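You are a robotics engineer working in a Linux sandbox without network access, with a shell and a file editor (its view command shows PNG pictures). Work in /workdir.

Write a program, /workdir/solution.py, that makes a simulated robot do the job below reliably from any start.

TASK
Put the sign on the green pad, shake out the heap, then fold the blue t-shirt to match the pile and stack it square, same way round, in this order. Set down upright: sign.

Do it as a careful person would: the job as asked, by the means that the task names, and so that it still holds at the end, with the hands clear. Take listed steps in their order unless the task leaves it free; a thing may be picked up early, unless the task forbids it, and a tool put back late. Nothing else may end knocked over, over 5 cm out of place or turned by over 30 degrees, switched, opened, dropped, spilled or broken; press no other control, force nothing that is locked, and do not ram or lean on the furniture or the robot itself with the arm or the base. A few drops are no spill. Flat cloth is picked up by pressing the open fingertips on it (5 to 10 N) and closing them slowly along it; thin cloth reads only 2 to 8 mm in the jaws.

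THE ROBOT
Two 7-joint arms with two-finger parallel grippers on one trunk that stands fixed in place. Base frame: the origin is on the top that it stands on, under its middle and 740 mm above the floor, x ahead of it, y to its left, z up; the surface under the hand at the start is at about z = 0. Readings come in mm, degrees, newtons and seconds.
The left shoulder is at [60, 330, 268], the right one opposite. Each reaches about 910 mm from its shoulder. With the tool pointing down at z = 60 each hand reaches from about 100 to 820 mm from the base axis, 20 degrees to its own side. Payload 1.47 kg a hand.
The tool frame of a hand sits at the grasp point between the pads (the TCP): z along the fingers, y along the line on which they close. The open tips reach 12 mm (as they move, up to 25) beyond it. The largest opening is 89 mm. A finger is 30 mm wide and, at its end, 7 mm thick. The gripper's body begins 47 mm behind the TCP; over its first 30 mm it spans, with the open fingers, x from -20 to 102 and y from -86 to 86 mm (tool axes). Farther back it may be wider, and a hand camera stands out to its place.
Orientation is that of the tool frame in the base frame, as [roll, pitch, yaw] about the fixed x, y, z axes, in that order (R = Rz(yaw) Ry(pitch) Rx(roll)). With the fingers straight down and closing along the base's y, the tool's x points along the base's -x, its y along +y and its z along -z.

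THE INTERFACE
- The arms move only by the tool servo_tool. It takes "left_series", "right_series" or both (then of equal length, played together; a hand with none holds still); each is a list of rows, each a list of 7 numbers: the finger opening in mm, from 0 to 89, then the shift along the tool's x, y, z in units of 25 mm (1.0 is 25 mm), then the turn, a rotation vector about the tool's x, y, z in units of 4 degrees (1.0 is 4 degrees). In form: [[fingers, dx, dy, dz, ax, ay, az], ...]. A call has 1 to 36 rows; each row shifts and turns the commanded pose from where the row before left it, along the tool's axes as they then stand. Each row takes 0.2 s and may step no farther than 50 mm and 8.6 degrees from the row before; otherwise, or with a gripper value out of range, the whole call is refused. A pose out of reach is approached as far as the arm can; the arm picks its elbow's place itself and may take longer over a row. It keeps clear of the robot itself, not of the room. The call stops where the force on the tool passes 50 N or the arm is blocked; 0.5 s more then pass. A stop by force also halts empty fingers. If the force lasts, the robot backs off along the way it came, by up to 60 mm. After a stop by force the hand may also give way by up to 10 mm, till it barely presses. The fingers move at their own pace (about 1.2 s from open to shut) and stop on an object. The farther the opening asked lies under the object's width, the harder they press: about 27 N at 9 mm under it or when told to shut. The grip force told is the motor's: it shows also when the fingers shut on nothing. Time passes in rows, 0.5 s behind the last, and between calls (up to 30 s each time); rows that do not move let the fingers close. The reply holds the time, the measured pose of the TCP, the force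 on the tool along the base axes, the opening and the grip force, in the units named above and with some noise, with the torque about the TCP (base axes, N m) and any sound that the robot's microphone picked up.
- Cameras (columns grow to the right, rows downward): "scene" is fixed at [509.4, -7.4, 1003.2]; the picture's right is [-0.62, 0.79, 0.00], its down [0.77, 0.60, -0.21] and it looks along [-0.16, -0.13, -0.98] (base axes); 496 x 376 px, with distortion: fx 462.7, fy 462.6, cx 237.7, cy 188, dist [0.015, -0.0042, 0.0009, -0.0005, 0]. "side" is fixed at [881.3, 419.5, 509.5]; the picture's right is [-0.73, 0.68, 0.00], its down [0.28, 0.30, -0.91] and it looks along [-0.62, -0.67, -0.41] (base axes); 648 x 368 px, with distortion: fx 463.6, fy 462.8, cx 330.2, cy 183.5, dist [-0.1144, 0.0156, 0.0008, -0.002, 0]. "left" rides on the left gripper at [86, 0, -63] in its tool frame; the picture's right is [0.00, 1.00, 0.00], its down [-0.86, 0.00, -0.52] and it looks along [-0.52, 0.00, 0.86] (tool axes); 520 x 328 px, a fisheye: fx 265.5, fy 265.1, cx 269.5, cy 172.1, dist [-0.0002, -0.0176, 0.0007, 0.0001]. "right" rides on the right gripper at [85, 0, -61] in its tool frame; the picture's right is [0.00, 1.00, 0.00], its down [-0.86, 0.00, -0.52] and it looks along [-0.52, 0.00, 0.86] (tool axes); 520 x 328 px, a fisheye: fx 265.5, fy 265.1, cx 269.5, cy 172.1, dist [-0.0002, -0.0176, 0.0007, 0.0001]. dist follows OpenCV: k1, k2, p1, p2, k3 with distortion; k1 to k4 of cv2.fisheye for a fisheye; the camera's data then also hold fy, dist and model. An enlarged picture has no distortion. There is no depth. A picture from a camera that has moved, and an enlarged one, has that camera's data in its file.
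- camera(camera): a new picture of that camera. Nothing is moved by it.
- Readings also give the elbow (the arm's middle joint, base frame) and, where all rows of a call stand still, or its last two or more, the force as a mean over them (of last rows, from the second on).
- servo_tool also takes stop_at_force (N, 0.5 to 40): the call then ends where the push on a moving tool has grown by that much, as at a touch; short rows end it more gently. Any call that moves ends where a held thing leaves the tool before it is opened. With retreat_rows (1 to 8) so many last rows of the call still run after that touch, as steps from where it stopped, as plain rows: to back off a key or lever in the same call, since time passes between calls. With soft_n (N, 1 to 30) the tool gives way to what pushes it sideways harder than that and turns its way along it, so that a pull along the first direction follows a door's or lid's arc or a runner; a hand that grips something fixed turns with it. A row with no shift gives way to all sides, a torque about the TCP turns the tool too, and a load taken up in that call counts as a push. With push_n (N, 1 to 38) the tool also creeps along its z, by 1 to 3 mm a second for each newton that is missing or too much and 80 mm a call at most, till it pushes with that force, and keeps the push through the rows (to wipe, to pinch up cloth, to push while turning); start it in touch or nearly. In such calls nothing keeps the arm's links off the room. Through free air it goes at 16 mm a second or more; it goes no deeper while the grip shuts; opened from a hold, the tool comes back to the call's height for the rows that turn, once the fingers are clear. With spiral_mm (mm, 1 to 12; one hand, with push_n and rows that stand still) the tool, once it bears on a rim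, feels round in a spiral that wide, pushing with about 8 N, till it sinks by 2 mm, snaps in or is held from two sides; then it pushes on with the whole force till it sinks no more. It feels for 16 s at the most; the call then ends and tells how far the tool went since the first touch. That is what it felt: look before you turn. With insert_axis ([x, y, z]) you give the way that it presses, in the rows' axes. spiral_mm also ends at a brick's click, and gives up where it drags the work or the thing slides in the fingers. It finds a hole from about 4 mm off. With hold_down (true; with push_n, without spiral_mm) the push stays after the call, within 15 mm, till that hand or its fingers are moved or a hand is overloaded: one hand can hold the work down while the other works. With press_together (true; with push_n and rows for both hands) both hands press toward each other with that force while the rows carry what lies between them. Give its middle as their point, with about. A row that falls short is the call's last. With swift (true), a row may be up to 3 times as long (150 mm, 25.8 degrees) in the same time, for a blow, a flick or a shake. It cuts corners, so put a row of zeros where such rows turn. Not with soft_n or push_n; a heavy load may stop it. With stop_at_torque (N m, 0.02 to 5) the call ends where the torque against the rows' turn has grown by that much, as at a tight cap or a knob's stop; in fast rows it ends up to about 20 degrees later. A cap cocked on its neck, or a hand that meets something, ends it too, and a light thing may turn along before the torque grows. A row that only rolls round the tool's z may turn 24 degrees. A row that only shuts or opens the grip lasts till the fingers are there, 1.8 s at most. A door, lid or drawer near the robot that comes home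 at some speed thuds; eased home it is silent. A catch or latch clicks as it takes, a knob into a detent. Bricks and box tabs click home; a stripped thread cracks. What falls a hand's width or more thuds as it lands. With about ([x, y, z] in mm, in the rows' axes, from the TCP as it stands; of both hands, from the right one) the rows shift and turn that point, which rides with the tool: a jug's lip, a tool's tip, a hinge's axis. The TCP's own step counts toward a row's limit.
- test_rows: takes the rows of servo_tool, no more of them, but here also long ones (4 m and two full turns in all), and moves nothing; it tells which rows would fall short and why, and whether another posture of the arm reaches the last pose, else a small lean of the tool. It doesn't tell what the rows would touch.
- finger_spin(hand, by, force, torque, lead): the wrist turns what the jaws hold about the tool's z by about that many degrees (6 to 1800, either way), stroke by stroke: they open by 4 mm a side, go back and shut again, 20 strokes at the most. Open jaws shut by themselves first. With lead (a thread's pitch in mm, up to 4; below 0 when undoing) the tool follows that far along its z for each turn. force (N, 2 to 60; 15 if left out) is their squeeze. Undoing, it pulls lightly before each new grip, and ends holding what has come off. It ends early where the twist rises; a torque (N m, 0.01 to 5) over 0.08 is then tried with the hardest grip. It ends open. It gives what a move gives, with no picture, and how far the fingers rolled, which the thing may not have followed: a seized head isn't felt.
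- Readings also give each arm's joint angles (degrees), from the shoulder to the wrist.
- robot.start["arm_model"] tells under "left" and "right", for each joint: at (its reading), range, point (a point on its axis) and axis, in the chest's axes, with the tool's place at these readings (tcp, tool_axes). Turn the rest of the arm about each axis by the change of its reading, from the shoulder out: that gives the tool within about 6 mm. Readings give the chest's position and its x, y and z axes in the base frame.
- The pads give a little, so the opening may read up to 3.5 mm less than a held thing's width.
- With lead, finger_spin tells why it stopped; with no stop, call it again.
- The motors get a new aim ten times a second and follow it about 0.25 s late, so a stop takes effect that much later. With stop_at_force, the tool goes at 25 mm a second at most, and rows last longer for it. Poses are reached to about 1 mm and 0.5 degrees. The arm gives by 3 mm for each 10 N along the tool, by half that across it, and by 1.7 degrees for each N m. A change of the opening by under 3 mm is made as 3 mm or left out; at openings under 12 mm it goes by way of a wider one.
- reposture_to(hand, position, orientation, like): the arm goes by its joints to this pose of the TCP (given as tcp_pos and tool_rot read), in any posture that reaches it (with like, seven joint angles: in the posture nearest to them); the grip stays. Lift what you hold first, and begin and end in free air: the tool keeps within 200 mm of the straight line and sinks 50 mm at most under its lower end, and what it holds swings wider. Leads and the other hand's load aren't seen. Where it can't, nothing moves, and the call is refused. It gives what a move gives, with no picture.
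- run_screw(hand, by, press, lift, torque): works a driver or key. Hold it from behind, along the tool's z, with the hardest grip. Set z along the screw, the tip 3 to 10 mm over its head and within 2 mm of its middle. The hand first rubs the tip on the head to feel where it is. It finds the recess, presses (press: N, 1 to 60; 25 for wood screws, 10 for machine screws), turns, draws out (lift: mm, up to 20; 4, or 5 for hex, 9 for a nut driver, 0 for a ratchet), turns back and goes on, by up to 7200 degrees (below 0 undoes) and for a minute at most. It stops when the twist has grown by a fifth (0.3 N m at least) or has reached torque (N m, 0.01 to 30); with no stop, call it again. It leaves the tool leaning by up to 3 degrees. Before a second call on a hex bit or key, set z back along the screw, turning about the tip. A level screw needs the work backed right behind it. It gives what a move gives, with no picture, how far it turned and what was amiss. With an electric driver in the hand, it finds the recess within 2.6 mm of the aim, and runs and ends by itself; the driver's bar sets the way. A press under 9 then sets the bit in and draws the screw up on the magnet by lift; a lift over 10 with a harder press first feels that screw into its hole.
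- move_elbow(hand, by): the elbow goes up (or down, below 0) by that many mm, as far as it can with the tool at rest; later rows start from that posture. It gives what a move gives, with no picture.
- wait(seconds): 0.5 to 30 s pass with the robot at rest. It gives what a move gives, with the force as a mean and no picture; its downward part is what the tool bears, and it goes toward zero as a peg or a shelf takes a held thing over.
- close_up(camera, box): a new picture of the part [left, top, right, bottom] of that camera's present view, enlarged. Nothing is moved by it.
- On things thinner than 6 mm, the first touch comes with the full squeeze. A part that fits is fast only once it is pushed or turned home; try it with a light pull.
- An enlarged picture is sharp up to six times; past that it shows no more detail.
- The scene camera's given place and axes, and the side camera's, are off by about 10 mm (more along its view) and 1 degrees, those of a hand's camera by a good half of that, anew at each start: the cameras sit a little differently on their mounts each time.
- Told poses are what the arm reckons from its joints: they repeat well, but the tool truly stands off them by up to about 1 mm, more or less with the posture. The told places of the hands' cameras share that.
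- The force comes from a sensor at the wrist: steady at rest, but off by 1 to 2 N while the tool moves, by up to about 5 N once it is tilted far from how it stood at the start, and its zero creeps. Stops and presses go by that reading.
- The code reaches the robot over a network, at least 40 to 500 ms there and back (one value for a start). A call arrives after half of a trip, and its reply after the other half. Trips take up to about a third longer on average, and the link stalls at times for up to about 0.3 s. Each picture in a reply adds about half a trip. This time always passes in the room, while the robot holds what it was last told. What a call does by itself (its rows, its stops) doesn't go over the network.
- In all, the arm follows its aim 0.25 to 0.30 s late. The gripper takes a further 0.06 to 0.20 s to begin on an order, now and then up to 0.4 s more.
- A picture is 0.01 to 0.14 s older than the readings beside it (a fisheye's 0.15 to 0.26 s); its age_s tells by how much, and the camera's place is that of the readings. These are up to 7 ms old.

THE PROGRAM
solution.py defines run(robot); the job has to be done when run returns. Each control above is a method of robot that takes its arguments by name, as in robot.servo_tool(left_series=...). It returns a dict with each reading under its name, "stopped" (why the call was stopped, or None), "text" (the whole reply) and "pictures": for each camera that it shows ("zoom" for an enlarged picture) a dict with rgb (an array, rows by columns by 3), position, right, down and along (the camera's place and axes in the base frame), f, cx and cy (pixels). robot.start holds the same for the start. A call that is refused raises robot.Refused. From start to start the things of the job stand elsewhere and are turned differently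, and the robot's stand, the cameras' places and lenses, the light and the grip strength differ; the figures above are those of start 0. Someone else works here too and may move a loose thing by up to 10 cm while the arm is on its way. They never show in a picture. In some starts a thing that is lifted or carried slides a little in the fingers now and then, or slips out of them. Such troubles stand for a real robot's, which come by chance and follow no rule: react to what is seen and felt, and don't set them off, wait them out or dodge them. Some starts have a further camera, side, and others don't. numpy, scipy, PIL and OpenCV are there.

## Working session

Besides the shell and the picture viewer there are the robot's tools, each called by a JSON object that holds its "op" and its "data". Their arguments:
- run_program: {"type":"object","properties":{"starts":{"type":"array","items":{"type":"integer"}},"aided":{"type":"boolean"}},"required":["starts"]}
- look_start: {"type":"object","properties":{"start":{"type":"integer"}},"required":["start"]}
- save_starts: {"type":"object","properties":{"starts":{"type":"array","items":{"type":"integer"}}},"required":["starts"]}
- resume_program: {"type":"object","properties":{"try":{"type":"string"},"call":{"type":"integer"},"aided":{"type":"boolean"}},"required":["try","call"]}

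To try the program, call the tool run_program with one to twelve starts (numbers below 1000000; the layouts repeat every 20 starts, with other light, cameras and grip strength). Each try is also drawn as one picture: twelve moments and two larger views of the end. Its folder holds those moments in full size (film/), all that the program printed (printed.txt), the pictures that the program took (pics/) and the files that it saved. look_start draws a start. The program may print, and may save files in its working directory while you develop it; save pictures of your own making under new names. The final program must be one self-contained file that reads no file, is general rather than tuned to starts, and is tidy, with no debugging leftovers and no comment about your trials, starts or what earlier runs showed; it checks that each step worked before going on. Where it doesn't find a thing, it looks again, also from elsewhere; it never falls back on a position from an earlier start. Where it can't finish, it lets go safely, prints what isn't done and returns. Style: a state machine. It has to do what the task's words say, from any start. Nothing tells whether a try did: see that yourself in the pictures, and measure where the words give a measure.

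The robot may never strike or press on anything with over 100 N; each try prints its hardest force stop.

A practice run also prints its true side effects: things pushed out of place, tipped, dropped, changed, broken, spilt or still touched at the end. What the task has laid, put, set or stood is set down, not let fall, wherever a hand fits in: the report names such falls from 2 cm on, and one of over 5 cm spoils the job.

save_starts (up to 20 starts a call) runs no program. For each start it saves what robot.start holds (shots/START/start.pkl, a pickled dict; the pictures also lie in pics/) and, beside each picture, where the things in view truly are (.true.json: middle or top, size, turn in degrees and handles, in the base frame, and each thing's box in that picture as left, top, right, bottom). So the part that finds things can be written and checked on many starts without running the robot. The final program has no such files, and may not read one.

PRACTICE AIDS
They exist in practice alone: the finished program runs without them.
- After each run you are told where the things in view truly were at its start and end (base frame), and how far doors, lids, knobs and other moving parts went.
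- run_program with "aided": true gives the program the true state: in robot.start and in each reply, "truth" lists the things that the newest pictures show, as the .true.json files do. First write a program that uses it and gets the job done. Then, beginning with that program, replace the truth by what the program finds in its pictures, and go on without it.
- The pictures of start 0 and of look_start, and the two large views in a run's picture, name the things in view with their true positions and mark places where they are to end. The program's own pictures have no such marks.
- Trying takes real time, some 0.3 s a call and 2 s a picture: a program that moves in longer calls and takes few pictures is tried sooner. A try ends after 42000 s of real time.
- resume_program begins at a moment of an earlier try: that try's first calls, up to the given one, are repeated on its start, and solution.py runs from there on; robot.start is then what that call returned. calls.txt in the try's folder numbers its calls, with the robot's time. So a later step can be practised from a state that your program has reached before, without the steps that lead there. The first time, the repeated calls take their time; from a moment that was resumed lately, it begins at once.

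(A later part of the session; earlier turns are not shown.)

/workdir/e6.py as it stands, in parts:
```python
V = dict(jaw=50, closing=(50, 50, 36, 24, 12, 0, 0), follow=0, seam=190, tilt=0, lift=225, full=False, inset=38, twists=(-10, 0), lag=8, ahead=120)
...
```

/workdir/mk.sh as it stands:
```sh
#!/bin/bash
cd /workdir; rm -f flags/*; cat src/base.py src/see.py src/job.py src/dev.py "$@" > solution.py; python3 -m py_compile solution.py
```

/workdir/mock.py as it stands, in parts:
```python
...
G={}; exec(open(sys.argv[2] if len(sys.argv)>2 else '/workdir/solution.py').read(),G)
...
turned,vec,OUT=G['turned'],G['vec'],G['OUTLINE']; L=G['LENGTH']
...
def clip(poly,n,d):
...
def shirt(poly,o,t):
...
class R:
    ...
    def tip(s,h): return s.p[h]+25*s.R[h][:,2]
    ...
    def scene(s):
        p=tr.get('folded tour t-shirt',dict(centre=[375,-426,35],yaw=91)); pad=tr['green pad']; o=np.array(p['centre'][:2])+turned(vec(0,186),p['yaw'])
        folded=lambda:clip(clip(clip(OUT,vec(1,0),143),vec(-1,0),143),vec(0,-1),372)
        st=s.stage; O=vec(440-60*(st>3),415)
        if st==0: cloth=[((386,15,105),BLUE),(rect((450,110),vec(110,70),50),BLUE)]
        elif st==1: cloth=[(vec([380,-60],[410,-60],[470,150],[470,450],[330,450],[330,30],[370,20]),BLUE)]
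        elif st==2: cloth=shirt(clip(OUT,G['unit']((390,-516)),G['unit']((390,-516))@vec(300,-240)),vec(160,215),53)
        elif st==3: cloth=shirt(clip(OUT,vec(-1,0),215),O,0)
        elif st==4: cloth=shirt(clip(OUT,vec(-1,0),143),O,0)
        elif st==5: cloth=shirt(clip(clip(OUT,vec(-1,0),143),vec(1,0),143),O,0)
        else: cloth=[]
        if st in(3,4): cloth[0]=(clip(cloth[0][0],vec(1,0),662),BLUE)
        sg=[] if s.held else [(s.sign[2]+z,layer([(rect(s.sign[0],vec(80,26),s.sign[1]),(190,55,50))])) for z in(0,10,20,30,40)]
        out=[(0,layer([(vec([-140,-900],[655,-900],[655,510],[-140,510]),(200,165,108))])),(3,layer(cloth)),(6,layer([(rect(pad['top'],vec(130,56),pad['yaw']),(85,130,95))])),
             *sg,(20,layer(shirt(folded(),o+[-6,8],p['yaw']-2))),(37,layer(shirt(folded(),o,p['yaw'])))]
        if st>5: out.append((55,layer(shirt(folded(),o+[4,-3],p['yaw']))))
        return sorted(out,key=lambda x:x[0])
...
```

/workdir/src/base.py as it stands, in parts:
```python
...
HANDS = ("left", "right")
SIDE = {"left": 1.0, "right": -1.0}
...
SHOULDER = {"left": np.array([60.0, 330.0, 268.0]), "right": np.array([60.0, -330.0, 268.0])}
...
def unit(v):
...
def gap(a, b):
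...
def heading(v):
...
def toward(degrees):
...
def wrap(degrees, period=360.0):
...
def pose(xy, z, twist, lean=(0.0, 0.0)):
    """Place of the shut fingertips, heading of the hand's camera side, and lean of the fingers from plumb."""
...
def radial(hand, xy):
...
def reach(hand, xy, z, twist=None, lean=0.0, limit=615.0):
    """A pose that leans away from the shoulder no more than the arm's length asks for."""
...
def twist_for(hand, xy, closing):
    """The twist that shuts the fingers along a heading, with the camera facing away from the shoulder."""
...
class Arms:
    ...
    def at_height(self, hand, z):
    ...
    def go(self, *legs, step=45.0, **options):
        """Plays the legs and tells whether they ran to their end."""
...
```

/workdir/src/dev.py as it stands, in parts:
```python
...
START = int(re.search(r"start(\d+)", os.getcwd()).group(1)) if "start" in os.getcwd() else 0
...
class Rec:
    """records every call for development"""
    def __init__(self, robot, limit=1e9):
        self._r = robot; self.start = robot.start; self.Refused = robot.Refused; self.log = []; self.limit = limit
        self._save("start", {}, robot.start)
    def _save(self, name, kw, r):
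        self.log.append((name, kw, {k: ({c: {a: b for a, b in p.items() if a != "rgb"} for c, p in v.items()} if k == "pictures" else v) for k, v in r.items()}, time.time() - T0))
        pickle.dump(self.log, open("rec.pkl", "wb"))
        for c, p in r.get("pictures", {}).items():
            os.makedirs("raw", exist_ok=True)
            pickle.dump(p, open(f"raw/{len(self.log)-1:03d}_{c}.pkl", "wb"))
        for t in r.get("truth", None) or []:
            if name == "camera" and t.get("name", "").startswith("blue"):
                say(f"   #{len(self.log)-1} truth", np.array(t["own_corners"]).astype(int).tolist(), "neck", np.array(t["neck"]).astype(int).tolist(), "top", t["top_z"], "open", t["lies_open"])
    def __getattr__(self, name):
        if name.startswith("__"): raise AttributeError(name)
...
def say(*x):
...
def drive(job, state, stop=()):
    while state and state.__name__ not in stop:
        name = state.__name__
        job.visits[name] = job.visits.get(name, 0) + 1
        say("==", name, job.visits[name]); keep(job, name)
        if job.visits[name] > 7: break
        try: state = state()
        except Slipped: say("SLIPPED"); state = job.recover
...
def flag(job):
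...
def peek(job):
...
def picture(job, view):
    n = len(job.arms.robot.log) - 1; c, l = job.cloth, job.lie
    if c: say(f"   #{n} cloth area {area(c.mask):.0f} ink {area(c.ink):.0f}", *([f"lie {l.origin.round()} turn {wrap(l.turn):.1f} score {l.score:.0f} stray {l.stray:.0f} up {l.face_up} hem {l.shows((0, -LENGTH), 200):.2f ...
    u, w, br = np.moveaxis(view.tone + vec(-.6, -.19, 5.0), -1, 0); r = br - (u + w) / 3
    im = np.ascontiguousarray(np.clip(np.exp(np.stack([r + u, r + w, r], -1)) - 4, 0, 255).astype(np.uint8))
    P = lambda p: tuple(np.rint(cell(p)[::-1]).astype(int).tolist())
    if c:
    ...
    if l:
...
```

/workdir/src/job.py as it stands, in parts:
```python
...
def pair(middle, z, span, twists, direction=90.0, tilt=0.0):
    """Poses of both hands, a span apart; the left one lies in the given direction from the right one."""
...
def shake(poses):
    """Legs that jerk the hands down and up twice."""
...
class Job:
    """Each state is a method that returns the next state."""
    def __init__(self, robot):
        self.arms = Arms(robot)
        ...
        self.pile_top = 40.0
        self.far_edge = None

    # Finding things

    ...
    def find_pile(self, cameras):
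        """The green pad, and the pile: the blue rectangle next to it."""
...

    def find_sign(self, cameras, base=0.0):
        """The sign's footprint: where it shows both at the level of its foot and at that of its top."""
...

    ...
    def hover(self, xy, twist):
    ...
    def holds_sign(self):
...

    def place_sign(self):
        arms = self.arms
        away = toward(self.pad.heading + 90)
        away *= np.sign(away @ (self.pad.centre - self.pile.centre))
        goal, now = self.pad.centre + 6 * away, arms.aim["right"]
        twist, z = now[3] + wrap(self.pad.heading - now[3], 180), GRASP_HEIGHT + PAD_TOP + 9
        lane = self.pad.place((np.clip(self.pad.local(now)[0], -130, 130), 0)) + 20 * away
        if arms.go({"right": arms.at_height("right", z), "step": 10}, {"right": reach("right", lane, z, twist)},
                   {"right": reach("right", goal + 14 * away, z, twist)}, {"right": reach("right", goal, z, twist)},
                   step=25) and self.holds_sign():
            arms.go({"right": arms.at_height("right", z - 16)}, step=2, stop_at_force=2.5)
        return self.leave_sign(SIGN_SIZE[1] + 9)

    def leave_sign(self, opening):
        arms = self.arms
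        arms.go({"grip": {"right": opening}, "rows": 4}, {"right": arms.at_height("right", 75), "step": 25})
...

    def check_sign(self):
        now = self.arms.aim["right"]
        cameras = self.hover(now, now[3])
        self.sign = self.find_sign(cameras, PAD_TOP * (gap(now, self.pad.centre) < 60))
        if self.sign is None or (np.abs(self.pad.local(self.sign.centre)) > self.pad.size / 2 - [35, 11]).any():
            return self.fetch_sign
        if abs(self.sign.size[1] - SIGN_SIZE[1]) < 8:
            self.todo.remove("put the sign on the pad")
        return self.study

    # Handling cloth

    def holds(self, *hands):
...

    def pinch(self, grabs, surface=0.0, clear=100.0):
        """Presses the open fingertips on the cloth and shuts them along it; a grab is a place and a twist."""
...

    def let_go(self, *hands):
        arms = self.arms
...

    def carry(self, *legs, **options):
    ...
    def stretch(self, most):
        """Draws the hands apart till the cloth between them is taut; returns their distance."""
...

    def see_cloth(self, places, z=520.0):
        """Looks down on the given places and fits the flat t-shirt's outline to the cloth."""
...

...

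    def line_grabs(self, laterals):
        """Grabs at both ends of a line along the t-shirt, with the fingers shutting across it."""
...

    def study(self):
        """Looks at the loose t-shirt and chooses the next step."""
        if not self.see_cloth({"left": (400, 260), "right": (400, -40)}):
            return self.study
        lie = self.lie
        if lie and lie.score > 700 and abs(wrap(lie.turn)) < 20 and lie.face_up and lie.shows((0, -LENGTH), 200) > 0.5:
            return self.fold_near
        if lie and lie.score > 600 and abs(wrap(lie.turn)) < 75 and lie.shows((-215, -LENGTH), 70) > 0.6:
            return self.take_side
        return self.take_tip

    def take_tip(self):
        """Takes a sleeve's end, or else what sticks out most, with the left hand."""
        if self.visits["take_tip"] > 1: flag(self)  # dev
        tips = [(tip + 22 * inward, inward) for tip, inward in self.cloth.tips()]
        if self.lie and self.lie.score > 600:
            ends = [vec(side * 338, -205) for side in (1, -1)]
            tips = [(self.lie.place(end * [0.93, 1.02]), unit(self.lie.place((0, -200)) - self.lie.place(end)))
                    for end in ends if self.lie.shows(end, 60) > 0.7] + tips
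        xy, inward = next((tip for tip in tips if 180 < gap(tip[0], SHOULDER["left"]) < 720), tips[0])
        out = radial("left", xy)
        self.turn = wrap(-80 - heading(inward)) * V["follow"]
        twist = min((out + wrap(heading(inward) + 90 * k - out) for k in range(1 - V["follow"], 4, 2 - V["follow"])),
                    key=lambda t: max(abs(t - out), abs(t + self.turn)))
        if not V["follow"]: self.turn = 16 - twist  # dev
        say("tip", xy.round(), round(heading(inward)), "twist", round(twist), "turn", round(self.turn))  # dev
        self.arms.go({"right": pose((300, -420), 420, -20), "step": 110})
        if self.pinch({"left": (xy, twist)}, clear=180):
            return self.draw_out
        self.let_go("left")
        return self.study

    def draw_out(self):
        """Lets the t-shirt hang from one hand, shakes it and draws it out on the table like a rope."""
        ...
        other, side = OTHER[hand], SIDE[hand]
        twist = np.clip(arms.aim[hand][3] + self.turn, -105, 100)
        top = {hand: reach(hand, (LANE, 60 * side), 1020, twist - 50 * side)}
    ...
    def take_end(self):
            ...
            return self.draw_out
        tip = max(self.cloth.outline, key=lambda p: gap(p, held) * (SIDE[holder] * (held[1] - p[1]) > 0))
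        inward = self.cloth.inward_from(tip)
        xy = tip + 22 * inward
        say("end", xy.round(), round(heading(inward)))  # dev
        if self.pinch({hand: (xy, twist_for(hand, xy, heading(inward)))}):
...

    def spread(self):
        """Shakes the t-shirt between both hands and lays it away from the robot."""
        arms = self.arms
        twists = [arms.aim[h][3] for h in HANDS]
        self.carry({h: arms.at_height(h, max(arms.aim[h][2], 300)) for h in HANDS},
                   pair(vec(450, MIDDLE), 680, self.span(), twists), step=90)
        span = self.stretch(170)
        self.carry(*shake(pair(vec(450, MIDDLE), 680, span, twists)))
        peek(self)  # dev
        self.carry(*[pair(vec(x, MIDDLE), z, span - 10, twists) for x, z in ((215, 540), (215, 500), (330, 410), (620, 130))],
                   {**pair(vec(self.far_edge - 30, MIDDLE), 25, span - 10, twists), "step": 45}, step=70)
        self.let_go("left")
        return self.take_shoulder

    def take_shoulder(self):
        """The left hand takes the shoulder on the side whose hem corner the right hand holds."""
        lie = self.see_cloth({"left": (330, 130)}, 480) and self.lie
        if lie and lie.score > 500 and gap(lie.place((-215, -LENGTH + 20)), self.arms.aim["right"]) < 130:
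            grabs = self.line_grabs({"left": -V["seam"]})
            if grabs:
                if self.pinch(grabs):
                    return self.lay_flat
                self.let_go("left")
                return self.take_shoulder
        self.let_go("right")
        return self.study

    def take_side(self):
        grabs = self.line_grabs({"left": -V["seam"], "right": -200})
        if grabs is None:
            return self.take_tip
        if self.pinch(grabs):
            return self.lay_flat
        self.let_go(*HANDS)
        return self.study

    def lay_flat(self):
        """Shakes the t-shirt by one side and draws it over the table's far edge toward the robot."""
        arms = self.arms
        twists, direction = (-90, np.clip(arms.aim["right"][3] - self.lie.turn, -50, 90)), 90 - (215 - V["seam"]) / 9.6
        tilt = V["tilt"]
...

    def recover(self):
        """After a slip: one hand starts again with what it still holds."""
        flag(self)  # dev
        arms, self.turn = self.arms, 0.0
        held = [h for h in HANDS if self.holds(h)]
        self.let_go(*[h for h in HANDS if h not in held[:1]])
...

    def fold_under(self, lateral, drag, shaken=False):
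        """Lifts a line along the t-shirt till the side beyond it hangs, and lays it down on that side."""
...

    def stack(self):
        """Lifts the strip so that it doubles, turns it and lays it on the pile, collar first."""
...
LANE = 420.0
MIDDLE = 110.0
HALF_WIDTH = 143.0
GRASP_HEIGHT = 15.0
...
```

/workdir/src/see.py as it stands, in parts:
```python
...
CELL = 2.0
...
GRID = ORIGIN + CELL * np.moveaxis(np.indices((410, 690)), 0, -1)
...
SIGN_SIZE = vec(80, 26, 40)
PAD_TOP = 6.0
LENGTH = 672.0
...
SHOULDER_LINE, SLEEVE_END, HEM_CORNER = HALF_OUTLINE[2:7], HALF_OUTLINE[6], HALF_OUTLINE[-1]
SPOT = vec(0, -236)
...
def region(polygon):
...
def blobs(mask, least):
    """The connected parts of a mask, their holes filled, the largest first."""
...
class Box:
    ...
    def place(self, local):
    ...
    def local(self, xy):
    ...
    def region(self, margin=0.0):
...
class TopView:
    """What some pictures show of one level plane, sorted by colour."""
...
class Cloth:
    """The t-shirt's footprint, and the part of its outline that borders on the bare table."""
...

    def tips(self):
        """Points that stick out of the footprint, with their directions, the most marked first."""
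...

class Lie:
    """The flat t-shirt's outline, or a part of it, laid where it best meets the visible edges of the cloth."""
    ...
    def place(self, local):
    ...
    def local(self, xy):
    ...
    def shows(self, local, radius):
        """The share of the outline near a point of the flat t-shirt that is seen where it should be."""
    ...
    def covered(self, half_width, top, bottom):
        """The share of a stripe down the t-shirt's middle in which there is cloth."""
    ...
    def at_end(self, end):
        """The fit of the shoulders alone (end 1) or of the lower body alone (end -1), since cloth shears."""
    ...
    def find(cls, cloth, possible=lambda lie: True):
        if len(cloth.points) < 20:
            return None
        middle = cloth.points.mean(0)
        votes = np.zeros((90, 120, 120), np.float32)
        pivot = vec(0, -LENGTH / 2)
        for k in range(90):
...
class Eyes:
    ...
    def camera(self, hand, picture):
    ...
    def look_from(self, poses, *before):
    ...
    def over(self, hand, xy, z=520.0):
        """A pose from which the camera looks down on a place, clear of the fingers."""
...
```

View /workdir/v/a.jpg

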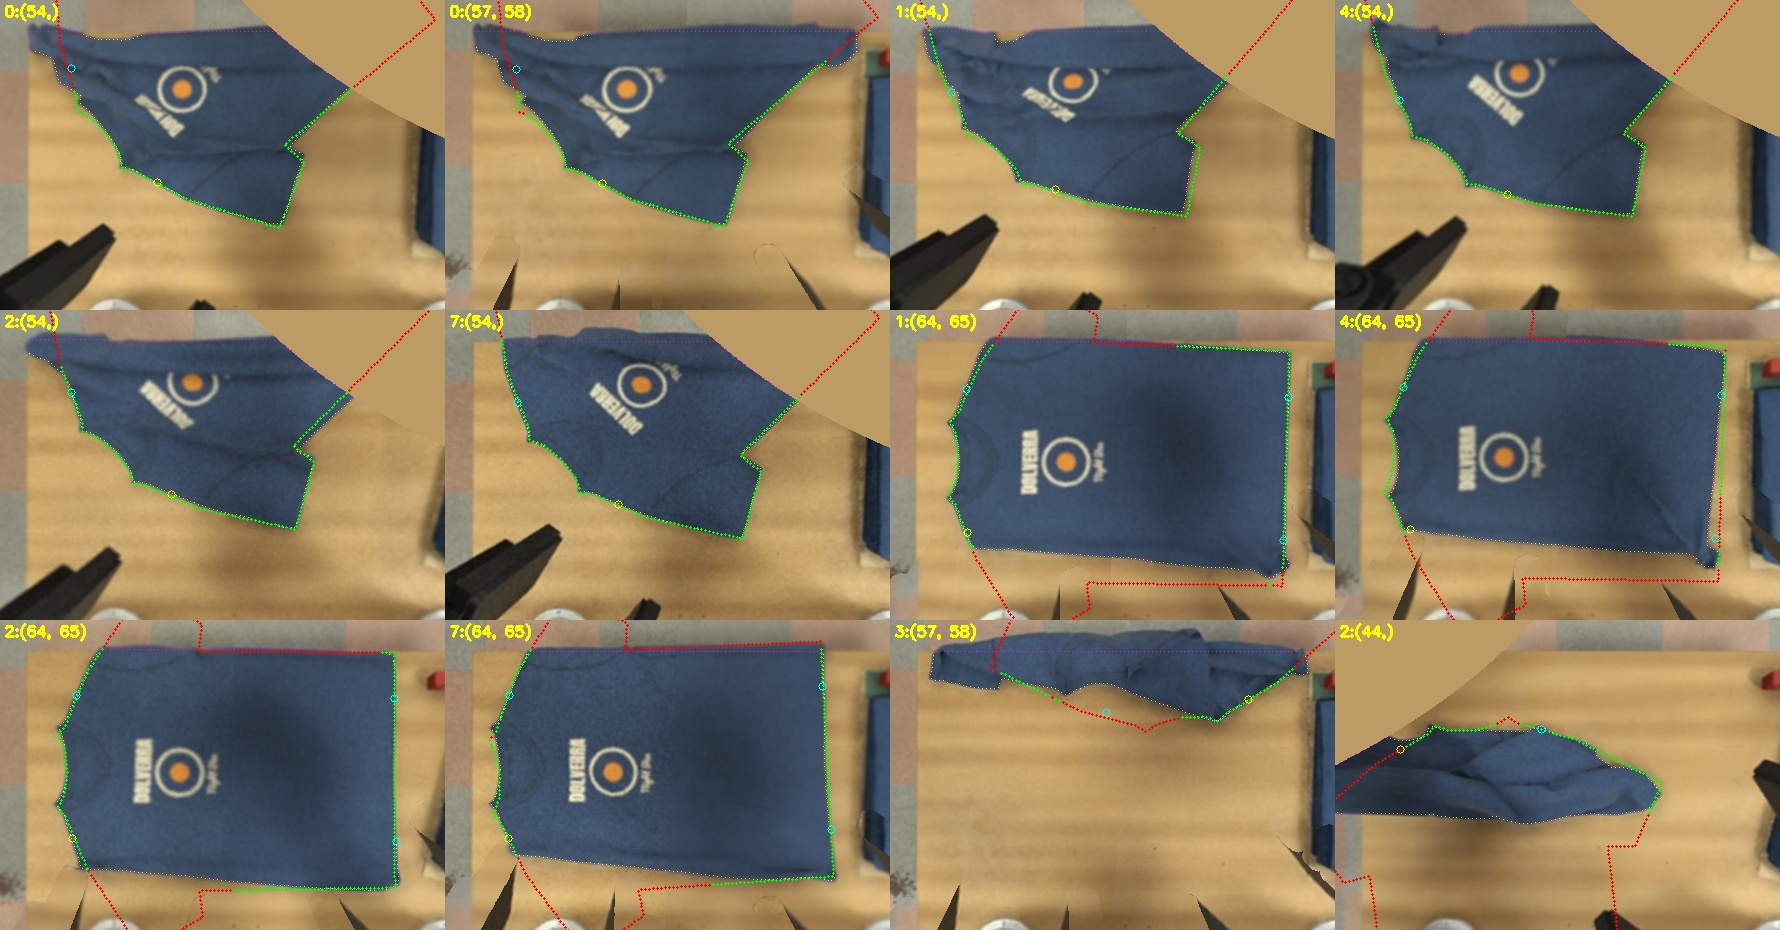

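```bash
cd /workdir && cp src/job.py /tmp/job_009.py && python3 - <<'EOF'
import re
s=open('src/job.py').read()
def sub(a,b,new):
    global s
    i=s.index(a); j=s.index(b,i)
    s=s[:i]+new+s[j:]
sub("    def place_sign(self):","    def leave_sign",'''    def place_sign(self):
        """Carries the sign low, clear of the pile, and lowers it till the pad bears it."""
        arms = self.arms
        away = toward(self.pad.heading + 90)
        away *= np.sign(away @ (self.pad.centre - self.pile.centre))
        goal, now = self.pad.centre + 6 * away, arms.aim["right"]
        twist, z = now[3] + wrap(self.pad.heading - now[3], 180), GRASP_HEIGHT + PAD_TOP + 19
        lane = self.pad.place((np.clip(self.pad.local(now)[0], -130, 130), 0)) + 20 * away
        if arms.go({"right": arms.at_height("right", z), "step": 10}, {"right": reach("right", lane, z, twist)},
                   {"right": reach("right", goal + 14 * away, z, twist)}, {"right": reach("right", goal, z, twist)},
                   step=25) and self.holds_sign():
            arms.go({"right": arms.at_height("right", z - 26)}, step=2, stop_at_force=2.5)
        return self.leave_sign(SIGN_SIZE[1] + 9)

''')
sub("    def check_sign(self):","    # Handling cloth",'''    def check_sign(self):
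        now = self.arms.aim["right"]
        cameras = self.hover(now, now[3])
        self.look_at_pile()
        self.sign = self.find_sign(cameras, PAD_TOP * (gap(now, self.pad.centre) < 60))
        if self.sign is None or (np.abs(self.pad.local(self.sign.centre)) > self.pad.size / 2 - [35, 11]).any():
            return self.fetch_sign
        if abs(self.sign.size[1] - SIGN_SIZE[1]) < 8:
            self.todo.remove("put the sign on the pad")
        return self.study

''')
s=s.replace('''    def find_sign(self, cameras''','''    def look_at_pile(self):
        return self.find_pile(self.eyes.look_from({"right": self.eyes.over("right", self.pile.place((90, 20)), 430)}))

    def find_sign(self, cameras''')
sub("    def pinch(self","    def let_go",'''    def pinch(self, grabs, jaw=50.0, surface=0.0, clear=100.0):
        """Presses the open fingertips on the cloth and shuts them along it; a grab is a place and a twist."""
        arms = self.arms
        low = {h: reach(h, xy, surface + 4, twist, limit=635) for h, (xy, twist) in grabs.items()}
        high = {h: reach(h, p, surface + clear, p[3]) for h, p in low.items()}
        arms.go({**high, "grip": dict.fromkeys(low, jaw), "step": 100}, {"rows": 1}, {**low, "step": 40})
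        if any(gap(arms.aim[h], p) > 10 or arms.aim[h][2] > p[2] + 40 for h, p in low.items()):
            return False
        if not arms.go(*[{"grip": dict.fromkeys(low, jaw * share)} for share in V["closing"]], push_n=6):
            arms.go({"grip": dict.fromkeys(low, 0)})
        return self.holds(*low)

''')
sub("    def see_cloth(self","    def line_grabs",'''    def see_cloth(self, places=None, z=520.0, possible=lambda lie: True):
        """Looks down on the given places and fits the flat t-shirt's outline to the cloth."""
        places = places or {"left": (400, 260), "right": (400, -40)}
        cameras = self.eyes.look_from({h: self.eyes.over(h, xy, z) for h, xy in places.items()})
        view = TopView(cameras, 4)
        on_table = GRID[..., 0] < self.far_edge
        view.bare &= on_table
        masks = blobs(view.blue & on_table & ~self.pile.region(25), 5000)
        self.cloth = Cloth(view, masks[0]) if masks else None
        self.lie = self.cloth and Lie.find(self.cloth, possible)
        picture(self, view)  # dev
        return self.cloth

    def on_edge(self, lateral, end):
        """A place just inside the shoulder's edge (end 1) or the hem (end -1), as they really lie."""
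        lie = self.lie.at_end(end)
        along = end * toward(lie.turn + 90)
        height = np.interp(abs(lateral), *SHOULDER_LINE.T) if end > 0 else -LENGTH
        edge = self.cloth.edge(lie.place((lateral, height)), along, 70)
        return None if edge is None else edge - along * (24 if end > 0 else 18)

''')
sub("    def study(self):","    def draw_out",'''    def study(self):
        """Looks at the loose t-shirt and chooses the next step."""
        if not self.see_cloth():
            return self.study
        lie = self.lie
        if lie and lie.score > 600 and lie.face_up:
            if abs(lie.turn) < 20 and lie.shows((0, 0), 130) > 0.6 and lie.covered(130, -45, -620) > 0.97:
                return self.fold_near
            if -20 < lie.turn < 75 and lie.shows((-SEAM, -60), 70) > 0.6:
                return self.take_side
        return self.take_tip

    def take_tip(self):
        """Takes the wearer's left sleeve by its end, or else what sticks out most, with the left hand."""
        if self.visits["take_tip"] > 1: flag(self)  # dev
        lie, tips = self.lie, self.cloth.tips()
        if lie and lie.score > 600:
            ends = [SLEEVE_END * [side, 1] for side in ((1, -1) if lie.face_up else (-1, 1))]
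            tips = [self.cloth.corner(lie.place(end), unit(lie.place(end) - lie.place(SPOT)))
                    for end in ends if lie.shows(end, 60) > 0.7] + tips
        xy, inward = next((tip for tip in tips if 180 < gap(tip[0], SHOULDER["left"]) < 720), tips[0])
        out = radial("left", xy)
        twist = out + wrap(heading(inward) - out)
        twist, self.rope_twist = (twist, -80) if abs(twist - out) < 132 else (out + wrap(twist - out, 180), 100)
        say("tip", xy.round(), round(heading(inward)), "twist", round(twist), self.rope_twist)  # dev
        self.arms.go({"right": pose((300, -420), 420, -20), "step": 110})
        if self.pinch({"left": (xy, twist)}, clear=180):
            return self.draw_out
        self.let_go("left")
        return self.study

''')
s=s.replace("twist = np.clip(arms.aim[hand][3] + self.turn, -105, 100)","twist = self.rope_twist if hand == \"left\" else np.clip(arms.aim[hand][3], -100, 100)")
s=s.replace("self.far_edge = None\n","self.far_edge = None\n        self.rope_twist = -80.0\n")
s=s.replace("arms, self.turn = self.arms, 0.0\n","arms = self.arms\n")
sub("        tip = max(self.cloth.outline","        say(\"end\"",'''        xy, inward = self.cloth.grab(max(self.cloth.outline,
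                                         key=lambda p: gap(p, held) * (SIDE[holder] * (held[1] - p[1]) > 0)))
''')
sub("    def spread(self):","    def recover",'''    def spread(self):
        """Shakes the t-shirt between both hands and lays it away from the robot."""
        arms = self.arms
        twists = [arms.aim[h][3] for h in HANDS]
        self.carry({h: arms.at_height(h, max(arms.aim[h][2], 300)) for h in HANDS},
                   pair(vec(450, 110), 680, self.span() + 60, twists), step=90)
        span = self.stretch(130)
        self.carry(*shake(pair(vec(450, 110), 680, span, twists)))
        peek(self)  # dev
        y, far = span / 2 - 255, self.far_edge - 40
        self.carry(pair(vec(205, y), 540, span - 10, twists), pair(vec(200, y), 480, span - 10, twists),
                   pair(vec(300, y), 405, span - 10, twists), pair(vec(far - 5, y), 120, span - 25, twists),
                   {**pair(vec(far, y), 25, span - 35, twists), "step": 45}, step=70)
        self.let_go("left")
        return self.take_shoulder

    def take_shoulder(self):
        """The left hand takes the shoulder on the side whose hem corner the right hand holds."""
        held = self.arms.aim["right"]
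        lie = self.see_cloth({"left": (330, 130)}, 480, lambda lie: gap(lie.place(HEM_CORNER * [-1, 1]), held) < 130) and self.lie
        grabs = lie and lie.score > 600 and lie.face_up and self.line_grabs({"left": -SEAM})
        if not grabs:
            self.let_go("right")
            return self.study
        if self.pinch(grabs):
            return self.lay_flat
        self.let_go("left")
        return self.take_shoulder

    def take_side(self):
        """Takes the shoulder and the hem corner on the near side."""
        grabs = self.line_grabs({"left": -SEAM})
        corner = self.lie.place(HEM_CORNER * [-1, 1])
        xy, inward = self.cloth.corner(corner, unit(corner - self.lie.place((0, -LENGTH + 300))))
        if not grabs or gap(xy, corner) > 90 or gap(xy, SHOULDER["right"]) < 178:
            return self.take_tip
        if self.pinch({**grabs, "right": (xy, twist_for("right", xy, heading(inward)))}):
            return self.lay_flat
        self.let_go(*HANDS)
        return self.study

    def lay_flat(self):
        """Shakes the t-shirt by one side and draws it over the table's far edge toward the robot."""
        arms = self.arms
        twists = (-90, np.clip(arms.aim["right"][3] - self.lie.turn, -60, 90))

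        def at(x, y, z, span, tilt=V["tilt"]):
            return pair(vec(x, y), z, span, twists, 88.5, tilt)
        self.carry({h: arms.at_height(h, 200) for h in HANDS}, at(480, 70, 680, self.span() + 30), step=90)
        span = self.stretch(110)
        self.carry(*shake(at(480, 70, 680, span)))
        peek(self)  # dev
        x, y = self.far_edge + 55, self.pile.centre[1] + self.pile.size[1] / 2 + 65 + span / 2
        self.carry(at(x, y, 610, span), at(x, y, 130, span), {**at(x - 175, y, 70, span, 0), "step": 50},
                   {**at(226, y, 20, span - 5, 0), "step": 50}, step=80)
        self.let_go(*HANDS)
        return self.study

''')
sub("    def fold_under(self","    def stack",'''    def fold_under(self, lateral, lift, drag, shaken=False):
        """Lifts a line along the t-shirt till the side beyond it hangs, and lays it down on that side."""
        grabs = self.line_grabs(dict.fromkeys(HANDS, lateral))
        say("grabs", grabs and {h: (g[0].round(), self.lie.local(g[0]).round(), round(g[1])) for h, g in grabs.items()})  # dev
        if grabs is None or not self.pinch(grabs, 40):
            self.let_go(*HANDS)
            return False
        aim, inward = self.arms.aim, -np.sign(lateral) * toward(self.lie.turn)
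        middle, twists = (aim["left"][:2] + aim["right"][:2]) / 2, [aim[h][3] for h in HANDS]
        direction, span = heading(aim["left"] - aim["right"]), self.span()

        def at(shift, z, extra=V["extra"]):
            return pair(middle + shift * inward, z, span + extra, twists, direction)
        self.carry(at(35, 25, 5), at(lift + 10, lift), {"rows": 2}, step=55)
        peek(self)  # dev
        if shaken:
            beyond = self.far_edge + 55 - middle[0]
            self.carry(at(beyond, 400), *shake(at(beyond, 400)), at(beyond, 200), {**at(beyond - 200, 70), "step": 50},
                       {**at(V["end"] - drag, 14, 5), "step": 50}, step=80)
        else:
            self.carry(at(lift - 70, lift - 55), at(V["end"] + 15 - drag / 2, 32), {**at(V["end"] - drag, 14, 5), "step": 25})
        peek(self)  # dev
        self.let_go(*HANDS)
        return True

    def fold_near(self):
        if self.visits["fold_near"] == 1:  # dev
            self.todo.remove("shake out the heap")
        line = self.lie.place((-HALF_WIDTH, -LENGTH / 2))
        if not self.fold_under(-HALF_WIDTH, 245, np.clip(line[0] + 20 - 260, 0, 80), V["full"]):
            return self.study
        return self.fold_far

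    def fold_far(self):
        self.see_cloth(possible=lambda lie: abs(lie.turn) < 25)
        say("near", self.crease(-1))  # dev
        if not self.fold_under(HALF_WIDTH, V["lift"], 0):
            return self.fold_far
        return self.take_across

    def crease(self, side):
        """How far from the t-shirt's middle its near (side -1) or far (side 1) edge lies, from shoulder to hem."""
        lie = self.lie
        edges = [self.cloth.edge(lie.place((side * HALF_WIDTH, y)), side * toward(lie.turn), 130) for y in np.linspace(-80, -640, 15)]
        return np.array([0.0 if edge is None else side * lie.local(edge)[0] for edge in edges]).round()

    def take_across(self):
        """Takes the folded strip on the line where it is to be doubled."""
        self.look_at_pile()
        self.see_cloth(possible=lambda lie: abs(lie.turn) < 25)
        lie, near, far = self.lie, self.crease(-1), self.crease(1)
        say("near", near, "far", far)  # dev
        heights = np.linspace(-80, -640, 15)
        slope, offset = np.polyfit(heights[:9], (far - near)[:9] / 2, 1)
        height = lie.local(self.cloth.outline)[:, 1].max() - 370
        line, direction = lie.place((offset + slope * height, height)), lie.turn - math.degrees(slope)
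        half = max(np.median((near + far)[6:9]) / 2 - V["inset"], 98)
        say("strip", line.round(), round(direction, 1), round(height), half)  # dev
        if self.pinch({h: (line + SIDE[h] * half * toward(direction), direction + twist)
                       for h, twist in zip(HANDS, V["twists"])}, V["jaw"], 4):
            return self.stack
        self.let_go(*HANDS)
        return self.take_across

''')
s=s.replace("MIDDLE = 110.0\n","SEAM = 198.0\n")
s=s.replace('''        return None


LANE''','''        peek(self); self.arms.robot.camera(camera="scene")  # dev
        return None


LANE''')
open('src/job.py','w').write(s)
s=open('src/see.py').read()
sub("    def tips(self):","class Lie",'''    def grab(self, tip):
        """A place just inside a point of the outline, and the way from there into the cloth."""
        inward = unit(GRID[self.mask & (np.linalg.norm(GRID - tip, axis=-1) < 55)].mean(0) - tip)
        return tip + 22 * inward, inward

    def corner(self, near, outward):
        """The grab at the corner that points a given way near a place."""
        return self.grab(max(self.outline, key=lambda p: p @ outward - 3 * max(gap(p, near) - 60, 0)))

    def tips(self):
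        """Grabs at the points that stick out of the footprint, the most marked first."""
        depth = ndimage.distance_transform_edt(self.mask) * CELL
        core = GRID[depth >= min(70.0, 0.7 * depth.max())]
        out, nearest = spatial.cKDTree(core).query(self.outline)
        peaks = np.flatnonzero(out == ndimage.maximum_filter1d(out, 15, mode="wrap"))
        return [self.grab(self.outline[k]) for k in sorted(peaks, key=lambda k: -out[k])]


''')
open('src/see.py','w').write(s)
s=open('src/dev.py').read()
s=s.replace('''"open", t["lies_open"])''','''"open", t["lies_open"])
                if self.full: say("     ", {k: v for k, v in t.items() if k not in ("own_corners", "neck", "box")})''').replace("self.limit = limit\n","self.limit = limit; self.full = False\n")
s=s.replace('''        if job.visits[name] > 7: break''','''        job.arms.robot.full = name == "check_stack"
        if job.visits[name] > 7: break''')
s=s.replace('''hem {l.shows((0, -LENGTH), 200):.2f} seam {l.shows((-198, -82), 70):.2f}"''','''neck {l.shows((0, 0), 130):.2f} hem {l.shows((0, -LENGTH), 200):.2f} seam {l.shows((-198, -60), 70):.2f} cov {l.covered(130, -45, -620):.3f}"''')
open('src/dev.py','w').write(s)
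open('e6.py','w').write('''V = dict(closing=(1, 1, .7, .35, 0), tilt=7, lift=215, extra=15, end=15, full=False, inset=38, twists=(-10, 0), lag=8, ahead=120, jaw=40)
V.update({0: dict(),
          1: dict(full=True, twists=(-160, 20), lag=0, inset=42, lift=240, extra=30, ahead=60),
          5: dict(lift=190, ahead=0, extra=30, jaw=50, closing=(1, 1, .5, 0)),
          2: dict(lift=240, twists=(-160, 20), lag=0, inset=42, end=5, jaw=50),
          3: dict(full=True, ahead=60, extra=22, end=5, closing=(1, 1, .5, 0)),
          10: dict(lift=215, extra=30, inset=30, ahead=0)}[START])
@guarded
def run(robot):
    robot = Rec(robot, 6600)
    job = Job(robot); say(V)
    drive(job, job.survey)
''')
s=open('mock.py').read()
s=s.replace("O=vec(440-60*(st>3),415)","O=vec(420-20*(st>3),440)").replace("cloth=shirt(clip(OUT,G['unit']((390,-516)),G['unit']((390,-516))@vec(300,-240)),vec(160,215),53)","cloth=shirt(clip(OUT,G['unit']((504,-598)),G['unit']((504,-598))@vec(363,-168)+10),vec(400,330),46)")
open('mock.py','w').write(s)
EOF
./mk.sh e6.py && time python3 mock.py 0; cut -c1-230 /tmp/m/start0/log.txt | sed -n '12,200p'
```

```text
mock end t 173 true fix {'left': [0.06, -0.06, 0.29, 0.42, -2.14, 1.45], 'right': [0.59, 0.43, -0.32, -5.06, -2.49, 0.17]}
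pad [ 594. -345.] [131.  47.] 88.6 pile [ 377. -416.] [380. 290.] -1.2
far edge 654.0
== fetch_sign 1
 #22 look_from real 4 t=19.6  | r [479, -193, 520, 18, 23, 7] F[0.0, 0.0, -0.1] w89.0
sign [(array([ 574., -145.]), array([80., 28.]), -74.1)]
 #24 hover real 4 t=22.1  | r [574, -145, 160, 106, 0, 0] F[0.0, 0.0, -0.1] w70.0
sign [(array([ 574., -146.]), array([83., 27.]), -73.3)]
 #26 fetch_sign real 5 t=24.0  | r [574, -146, 52, 107, 0, 0] F[0.0, 0.0, -0.1] w70.0
 #27 fetch_sign real 5 t=26.3  | r [574, -146, 15, 107, 0, 0] F[0.0, 0.0, -0.1] w70.0
 #28 fetch_sign real 5 t=27.4  | r [574, -146, 15, 107, 0, 0] F[0.0, 0.0, -0.1] w25.5
== place_sign 1
 #29 place_sign real 5 t=31.1  | r [600, -345, 40, 89, 0, 0] F[0.0, 0.0, -0.1] w25.5
 #30 place_sign real 5 t=34.6  | r [600, -345, 14, 89, 0, 0] F[0.0, 0.0, -0.1] w25.5
 #31 leave_sign real 5 t=36.9  | r [600, -345, 75, 89, 0, 0] F[0.0, 0.0, -0.1] w35.0
== check_sign 1
 #32 hover real 5 t=38.6  | r [600, -345, 160, 89, 0, 0] F[0.0, 0.0, -0.1] w70.0
 #34 look_from real 5 t=41.1  | r [426, -391, 430, -9, 24, -4] F[0.0, 0.0, -0.1] w70.0
pad [ 593. -345.] [130.  49.] 88.9 pile [ 378. -416.] [379. 291.] -1.3
sign [(array([ 600., -347.]), array([82., 27.]), 88.1)]
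== study 1
 #36 look_from real 5 t=43.4  | l [374, 265, 520, -12, 22, -4] F[-0.1, 0.0, 0.0] w89.0 | r [367, -68, 520, 40, 18, 16] F[0.0, 0.0, -0.1] w70.0
   #38 cloth area 39096 ink 0 lie [86. 25.] turn 136.5 score 252 stray 0 up False neck 0.00 hem 0.00 seam 0.17 cov 0.005
== take_tip 1
tip [465. 147.] -93 twist -93 -80
 #39 take_tip real 6 t=45.5  | r [300, -420, 420, -20, 0, 0] F[0.0, 0.0, -0.1] w70.0
 #40 pinch real 6 t=48.4  | l [465, 147, 4, -93, 0, 0] F[-0.1, 0.0, 0.0] w50.0
 #41 pinch real 6 t=52.3  | l [465, 147, 4, -93, 0, 0] F[-0.1, 0.0, 0.0] w4.0
== draw_out 1
 #42 carry real 6 t=57.0  | l [420, 60, 1020, -130, 93, -70] F[-0.1, 0.0, 0.0] w4.0 | r [330, -400, 420, -10, 0, 0] F[0.0, 0.0, -0.1] w70.0
 #44 carry real 6 t=60.9  | l [420, 450, 370, -80, 0, 0] F[-0.1, 0.0, 0.0] w4.0
== take_end 1
 #45 look_from real 6 t=63.0  | r [389, -19, 440, 43, 17, 16] F[0.0, 0.0, -0.1] w70.0
   #46 cloth area 61836 ink 0 lie [1002.  213.] turn -90.1 score 545 stray 840 up False neck 0.00 hem 0.98 seam 0.00 cov 0.209
end [394. -40.] 74
 #47 pinch real 7 t=65.7  | r [394, -40, 4, -16, 0, 0] F[0.0, 0.0, -0.1] w50.0
 #48 pinch real 7 t=69.6  | r [394, -40, 4, -16, 0, 0] F[0.0, 0.0, -0.1] w4.0
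== spread 1
 #49 carry real 7 t=72.3  | l [450, 446, 680, -80, 35, 10] F[-0.1, 0.0, 0.0] w4.0 | r [450, -226, 680, -16, 35, 9] F[0.0, 0.0, -0.1] w4.0
 #50 carry real 7 t=76.2  | l [450, 511, 680, -80, 35, 10] F[-0.1, 0.0, 0.0] w4.0 | r [450, -291, 680, -16, 35, 9] F[0.0, 0.0, -0.1] w4.0
span 802
 #51 carry real 7 t=78.5  | l [450, 509, 680, -80, 35, 16] F[-0.1, 0.0, 0.0] w4.0 | r [450, -289, 680, -16, 36, 4] F[0.0, 0.0, -0.1] w4.0
 #53 carry real 7 t=83.2  | l [614, 526, 25, -80, 0, 0] F[-0.1, 0.0, 0.0] w4.0 | r [614, -238, 25, -16, 0, 0] F[0.0, 0.0, -0.1] w4.0
 #54 let_go real 7 t=85.1  | l [614, 526, 115, -80, 0, 0] F[-0.1, 0.0, 0.0] w36.0
== take_shoulder 1
 #55 look_from real 7 t=87.6  | l [317, 140, 480, -37, 17, -12] F[-0.1, 0.0, 0.0] w36.0
   #56 cloth area 155036 ink 6088 lie [400. 329.] turn 46.0 score 1189 stray 0 up True neck 1.00 hem 0.00 seam 1.00 cov 0.594
 #57 pinch real 8 t=90.3  | l [322, 130, 4, -44, 0, 0] F[-0.1, 0.0, 0.0] w50.0
 #58 pinch real 8 t=94.2  | l [322, 130, 4, -44, 0, 0] F[-0.1, 0.0, 0.0] w4.0
== lay_flat 1
 #59 carry real 8 t=96.9  | l [486, 318, 650, -90, 32, -1] F[-0.1, 0.0, 0.0] w4.0 | r [474, -178, 710, -60, 41, 15] F[0.0, 0.0, -0.1] w4.0
 #60 carry real 8 t=100.4  | l [488, 373, 643, -90, 32, -1] F[-0.1, 0.0, 0.0] w4.0 | r [472, -233, 717, -60, 41, 15] F[0.0, 0.0, -0.1] w4.0
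span 610
 #61 carry real 8 t=102.7  | l [488, 371, 643, -90, 30, 3] F[-0.1, 0.0, 0.0] w4.0 | r [472, -231, 717, -60, 43, 10] F[0.0, 0.0, -0.1] w4.0
 #63 carry real 8 t=108.4  | l [234, 398, 20, -90, 0, 0] F[-0.1, 0.0, 0.0] w4.0 | r [218, -203, 20, -60, 0, 0] F[0.0, 0.0, -0.1] w4.0
 #64 let_go real 8 t=110.3  | l [234, 398, 110, -90, 0, 0] F[-0.1, 0.0, 0.0] w36.0 | r [218, -203, 110, -60, 0, 0] F[0.0, 0.0, -0.1] w36.0
== study 2
 #65 look_from real 8 t=112.6  | l [374, 265, 520, -12, 22, -4] F[-0.1, 0.0, 0.0] w36.0 | r [367, -68, 520, 40, 18, 16] F[0.0, 0.0, -0.1] w36.0
   #67 cloth area 287788 ink 6188 lie [419. 439.] turn 1.9 score 1327 stray 0 up True neck 1.00 hem 1.00 seam 0.72 cov 1.000
== fold_near 1
grabs {'left': (array([278., 380.]), array([-143.,  -55.]), -88), 'right': (array([ 299., -214.]), array([-141., -649.]), 92)}
 #68 pinch real 9 t=115.7  | l [278, 380, 4, -88, 0, 0] F[-0.1, 0.0, 0.0] w40.0 | r [299, -214, 4, 92, 0, 0] F[0.0, 0.0, -0.1] w40.0
 #69 pinch real 9 t=119.6  | l [278, 380, 4, -88, 0, 0] F[-0.1, 0.0, 0.0] w4.0 | r [299, -214, 4, 92, 0, 0] F[0.0, 0.0, -0.1] w4.0
 #70 carry real 9 t=122.3  | l [532, 396, 245, -88, 0, 0] F[-0.1, 0.0, 0.0] w4.0 | r [554, -213, 245, 92, 0, 0] F[0.0, 0.0, -0.1] w4.0
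 #72 carry real 9 t=125.6  | l [246, 382, 14, -88, 0, 0] F[-0.1, 0.0, 0.0] w4.0 | r [267, -217, 14, 92, 0, 0] F[0.0, 0.0, -0.1] w4.0
 #74 let_go real 9 t=127.7  | l [246, 382, 104, -88, 0, 0] F[-0.1, 0.0, 0.0] w36.0 | r [267, -217, 104, 92, 0, 0] F[0.0, 0.0, -0.1] w36.0
== fold_far 1
 #75 look_from real 9 t=130.0  | l [374, 265, 520, -12, 22, -4] F[-0.1, 0.0, 0.0] w36.0 | r [367, -68, 520, 40, 18, 16] F[0.0, 0.0, -0.1] w36.0
   #77 cloth area 248808 ink 6164 lie [400. 440.] turn -0.0 score 1363 stray 0 up True neck 1.00 hem 0.88 seam 0.17 cov 1.000
near [143. 143. 143. 143. 143. 143. 143. 143. 143. 143. 143. 143. 143. 143.
 143.]
grabs {'left': (array([543., 380.]), array([143., -60.]), -90), 'right': (array([ 543., -212.]), array([ 143., -652.]), 90)}
 #78 pinch real 10 t=133.1  | l [543, 380, 4, -90, 0, 0] F[-0.1, 0.0, 0.0] w40.0 | r [543, -212, 4, 90, 0, 0] F[0.0, 0.0, -0.1] w40.0
 #79 pinch real 10 t=137.0  | l [543, 380, 4, -90, 0, 0] F[-0.1, 0.0, 0.0] w4.0 | r [543, -212, 4, 90, 0, 0] F[0.0, 0.0, -0.1] w4.0
 #80 carry real 10 t=139.5  | l [318, 388, 215, -90, 0, 0] F[-0.1, 0.0, 0.0] w4.0 | r [318, -219, 215, 90, 0, 0] F[0.0, 0.0, -0.1] w4.0
 #82 carry real 10 t=142.2  | l [528, 383, 14, -90, 0, 0] F[-0.1, 0.0, 0.0] w4.0 | r [528, -215, 14, 90, 0, 0] F[0.0, 0.0, -0.1] w4.0
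 #84 let_go real 10 t=144.3  | l [528, 383, 104, -90, 0, 0] F[-0.1, 0.0, 0.0] w36.0 | r [528, -215, 104, 90, 0, 0] F[0.0, 0.0, -0.1] w36.0
== take_across 1
 #85 look_from real 10 t=146.6  | r [426, -391, 430, -9, 24, -4] F[0.0, 0.0, -0.1] w36.0
pad [ 592. -345.] [131.  48.] 88.4 pile [ 378. -416.] [379. 291.] -1.3
 #87 look_from real 10 t=149.1  | l [374, 265, 520, -12, 22, -4] F[-0.1, 0.0, 0.0] w36.0 | r [367, -68, 520, 40, 18, 16] F[0.0, 0.0, -0.1] w36.0
   #89 cloth area 187632 ink 6132 lie [401. 440.] turn -0.0 score 762 stray 0 up True neck 1.00 hem 0.76 seam 0.17 cov 1.000
near [143. 143. 143. 143. 143. 143. 143. 143. 143. 143. 143. 143. 143. 143.
 143.] far [142. 142. 142. 142. 142. 142. 142. 142. 142. 142. 142. 142. 142. 142.
 142.]
strip [400.  70.] -0.0 -370 104.5
 #90 pinch real 11 t=152.2  | l [504, 70, 8, -10, 0, 0] F[-0.1, 0.0, 0.0] w40.0 | r [295, 70, 8, 0, 0, 0] F[0.0, 0.0, -0.1] w40.0
 #91 pinch real 11 t=156.1  | l [504, 70, 8, -10, 0, 0] F[-0.1, 0.0, 0.0] w4.0 | r [295, 70, 8, 0, 0, 0] F[0.0, 0.0, -0.1] w4.0
== stack 1
 #92 carry real 11 t=158.8  | l [504, 130, 450, -10, 0, 0] F[-0.1, 0.0, 0.0] w4.0 | r [295, 130, 450, 0, 2, 4] F[0.0, 0.0, -0.1] w4.0
 #94 carry real 11 t=163.3  | l [186, -307, 440, 71, 4, -22] F[-0.1, 0.0, 0.0] w4.0 | r [181, -516, 440, 89, 0, 0] F[0.0, 0.0, -0.1] w4.0
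 #96 carry real 11 t=168.0  | l [551, -315, 59, 71, 17, -22] F[-0.1, 0.0, 0.0] w4.0 | r [547, -524, 59, 89, 0, 0] F[0.0, 0.0, -0.1] w4.0
 #98 let_go real 11 t=170.1  | l [551, -315, 149, 71, 18, -24] F[-0.1, 0.0, 0.0] w36.0 | r [547, -524, 149, 89, 0, 0] F[0.0, 0.0, -0.1] w36.0
== check_stack 1
 #99 look_from real 11 t=172.6  | l [330, 200, 400, -20, 0, 0] F[-0.1, 0.0, 0.0] w36.0 | r [376, -407, 430, -14, 23, -6] F[0.0, 0.0, -0.1] w36.0
stack [ 381. -419.] [381. 291.] -1.0230331420898438 spot [ 432.9780479  -420.03623594   57.18315618] [ 428.94735616 -416.99145002]
real	0m13.034s
user	0m10.809s
sys	0m2.851s
```

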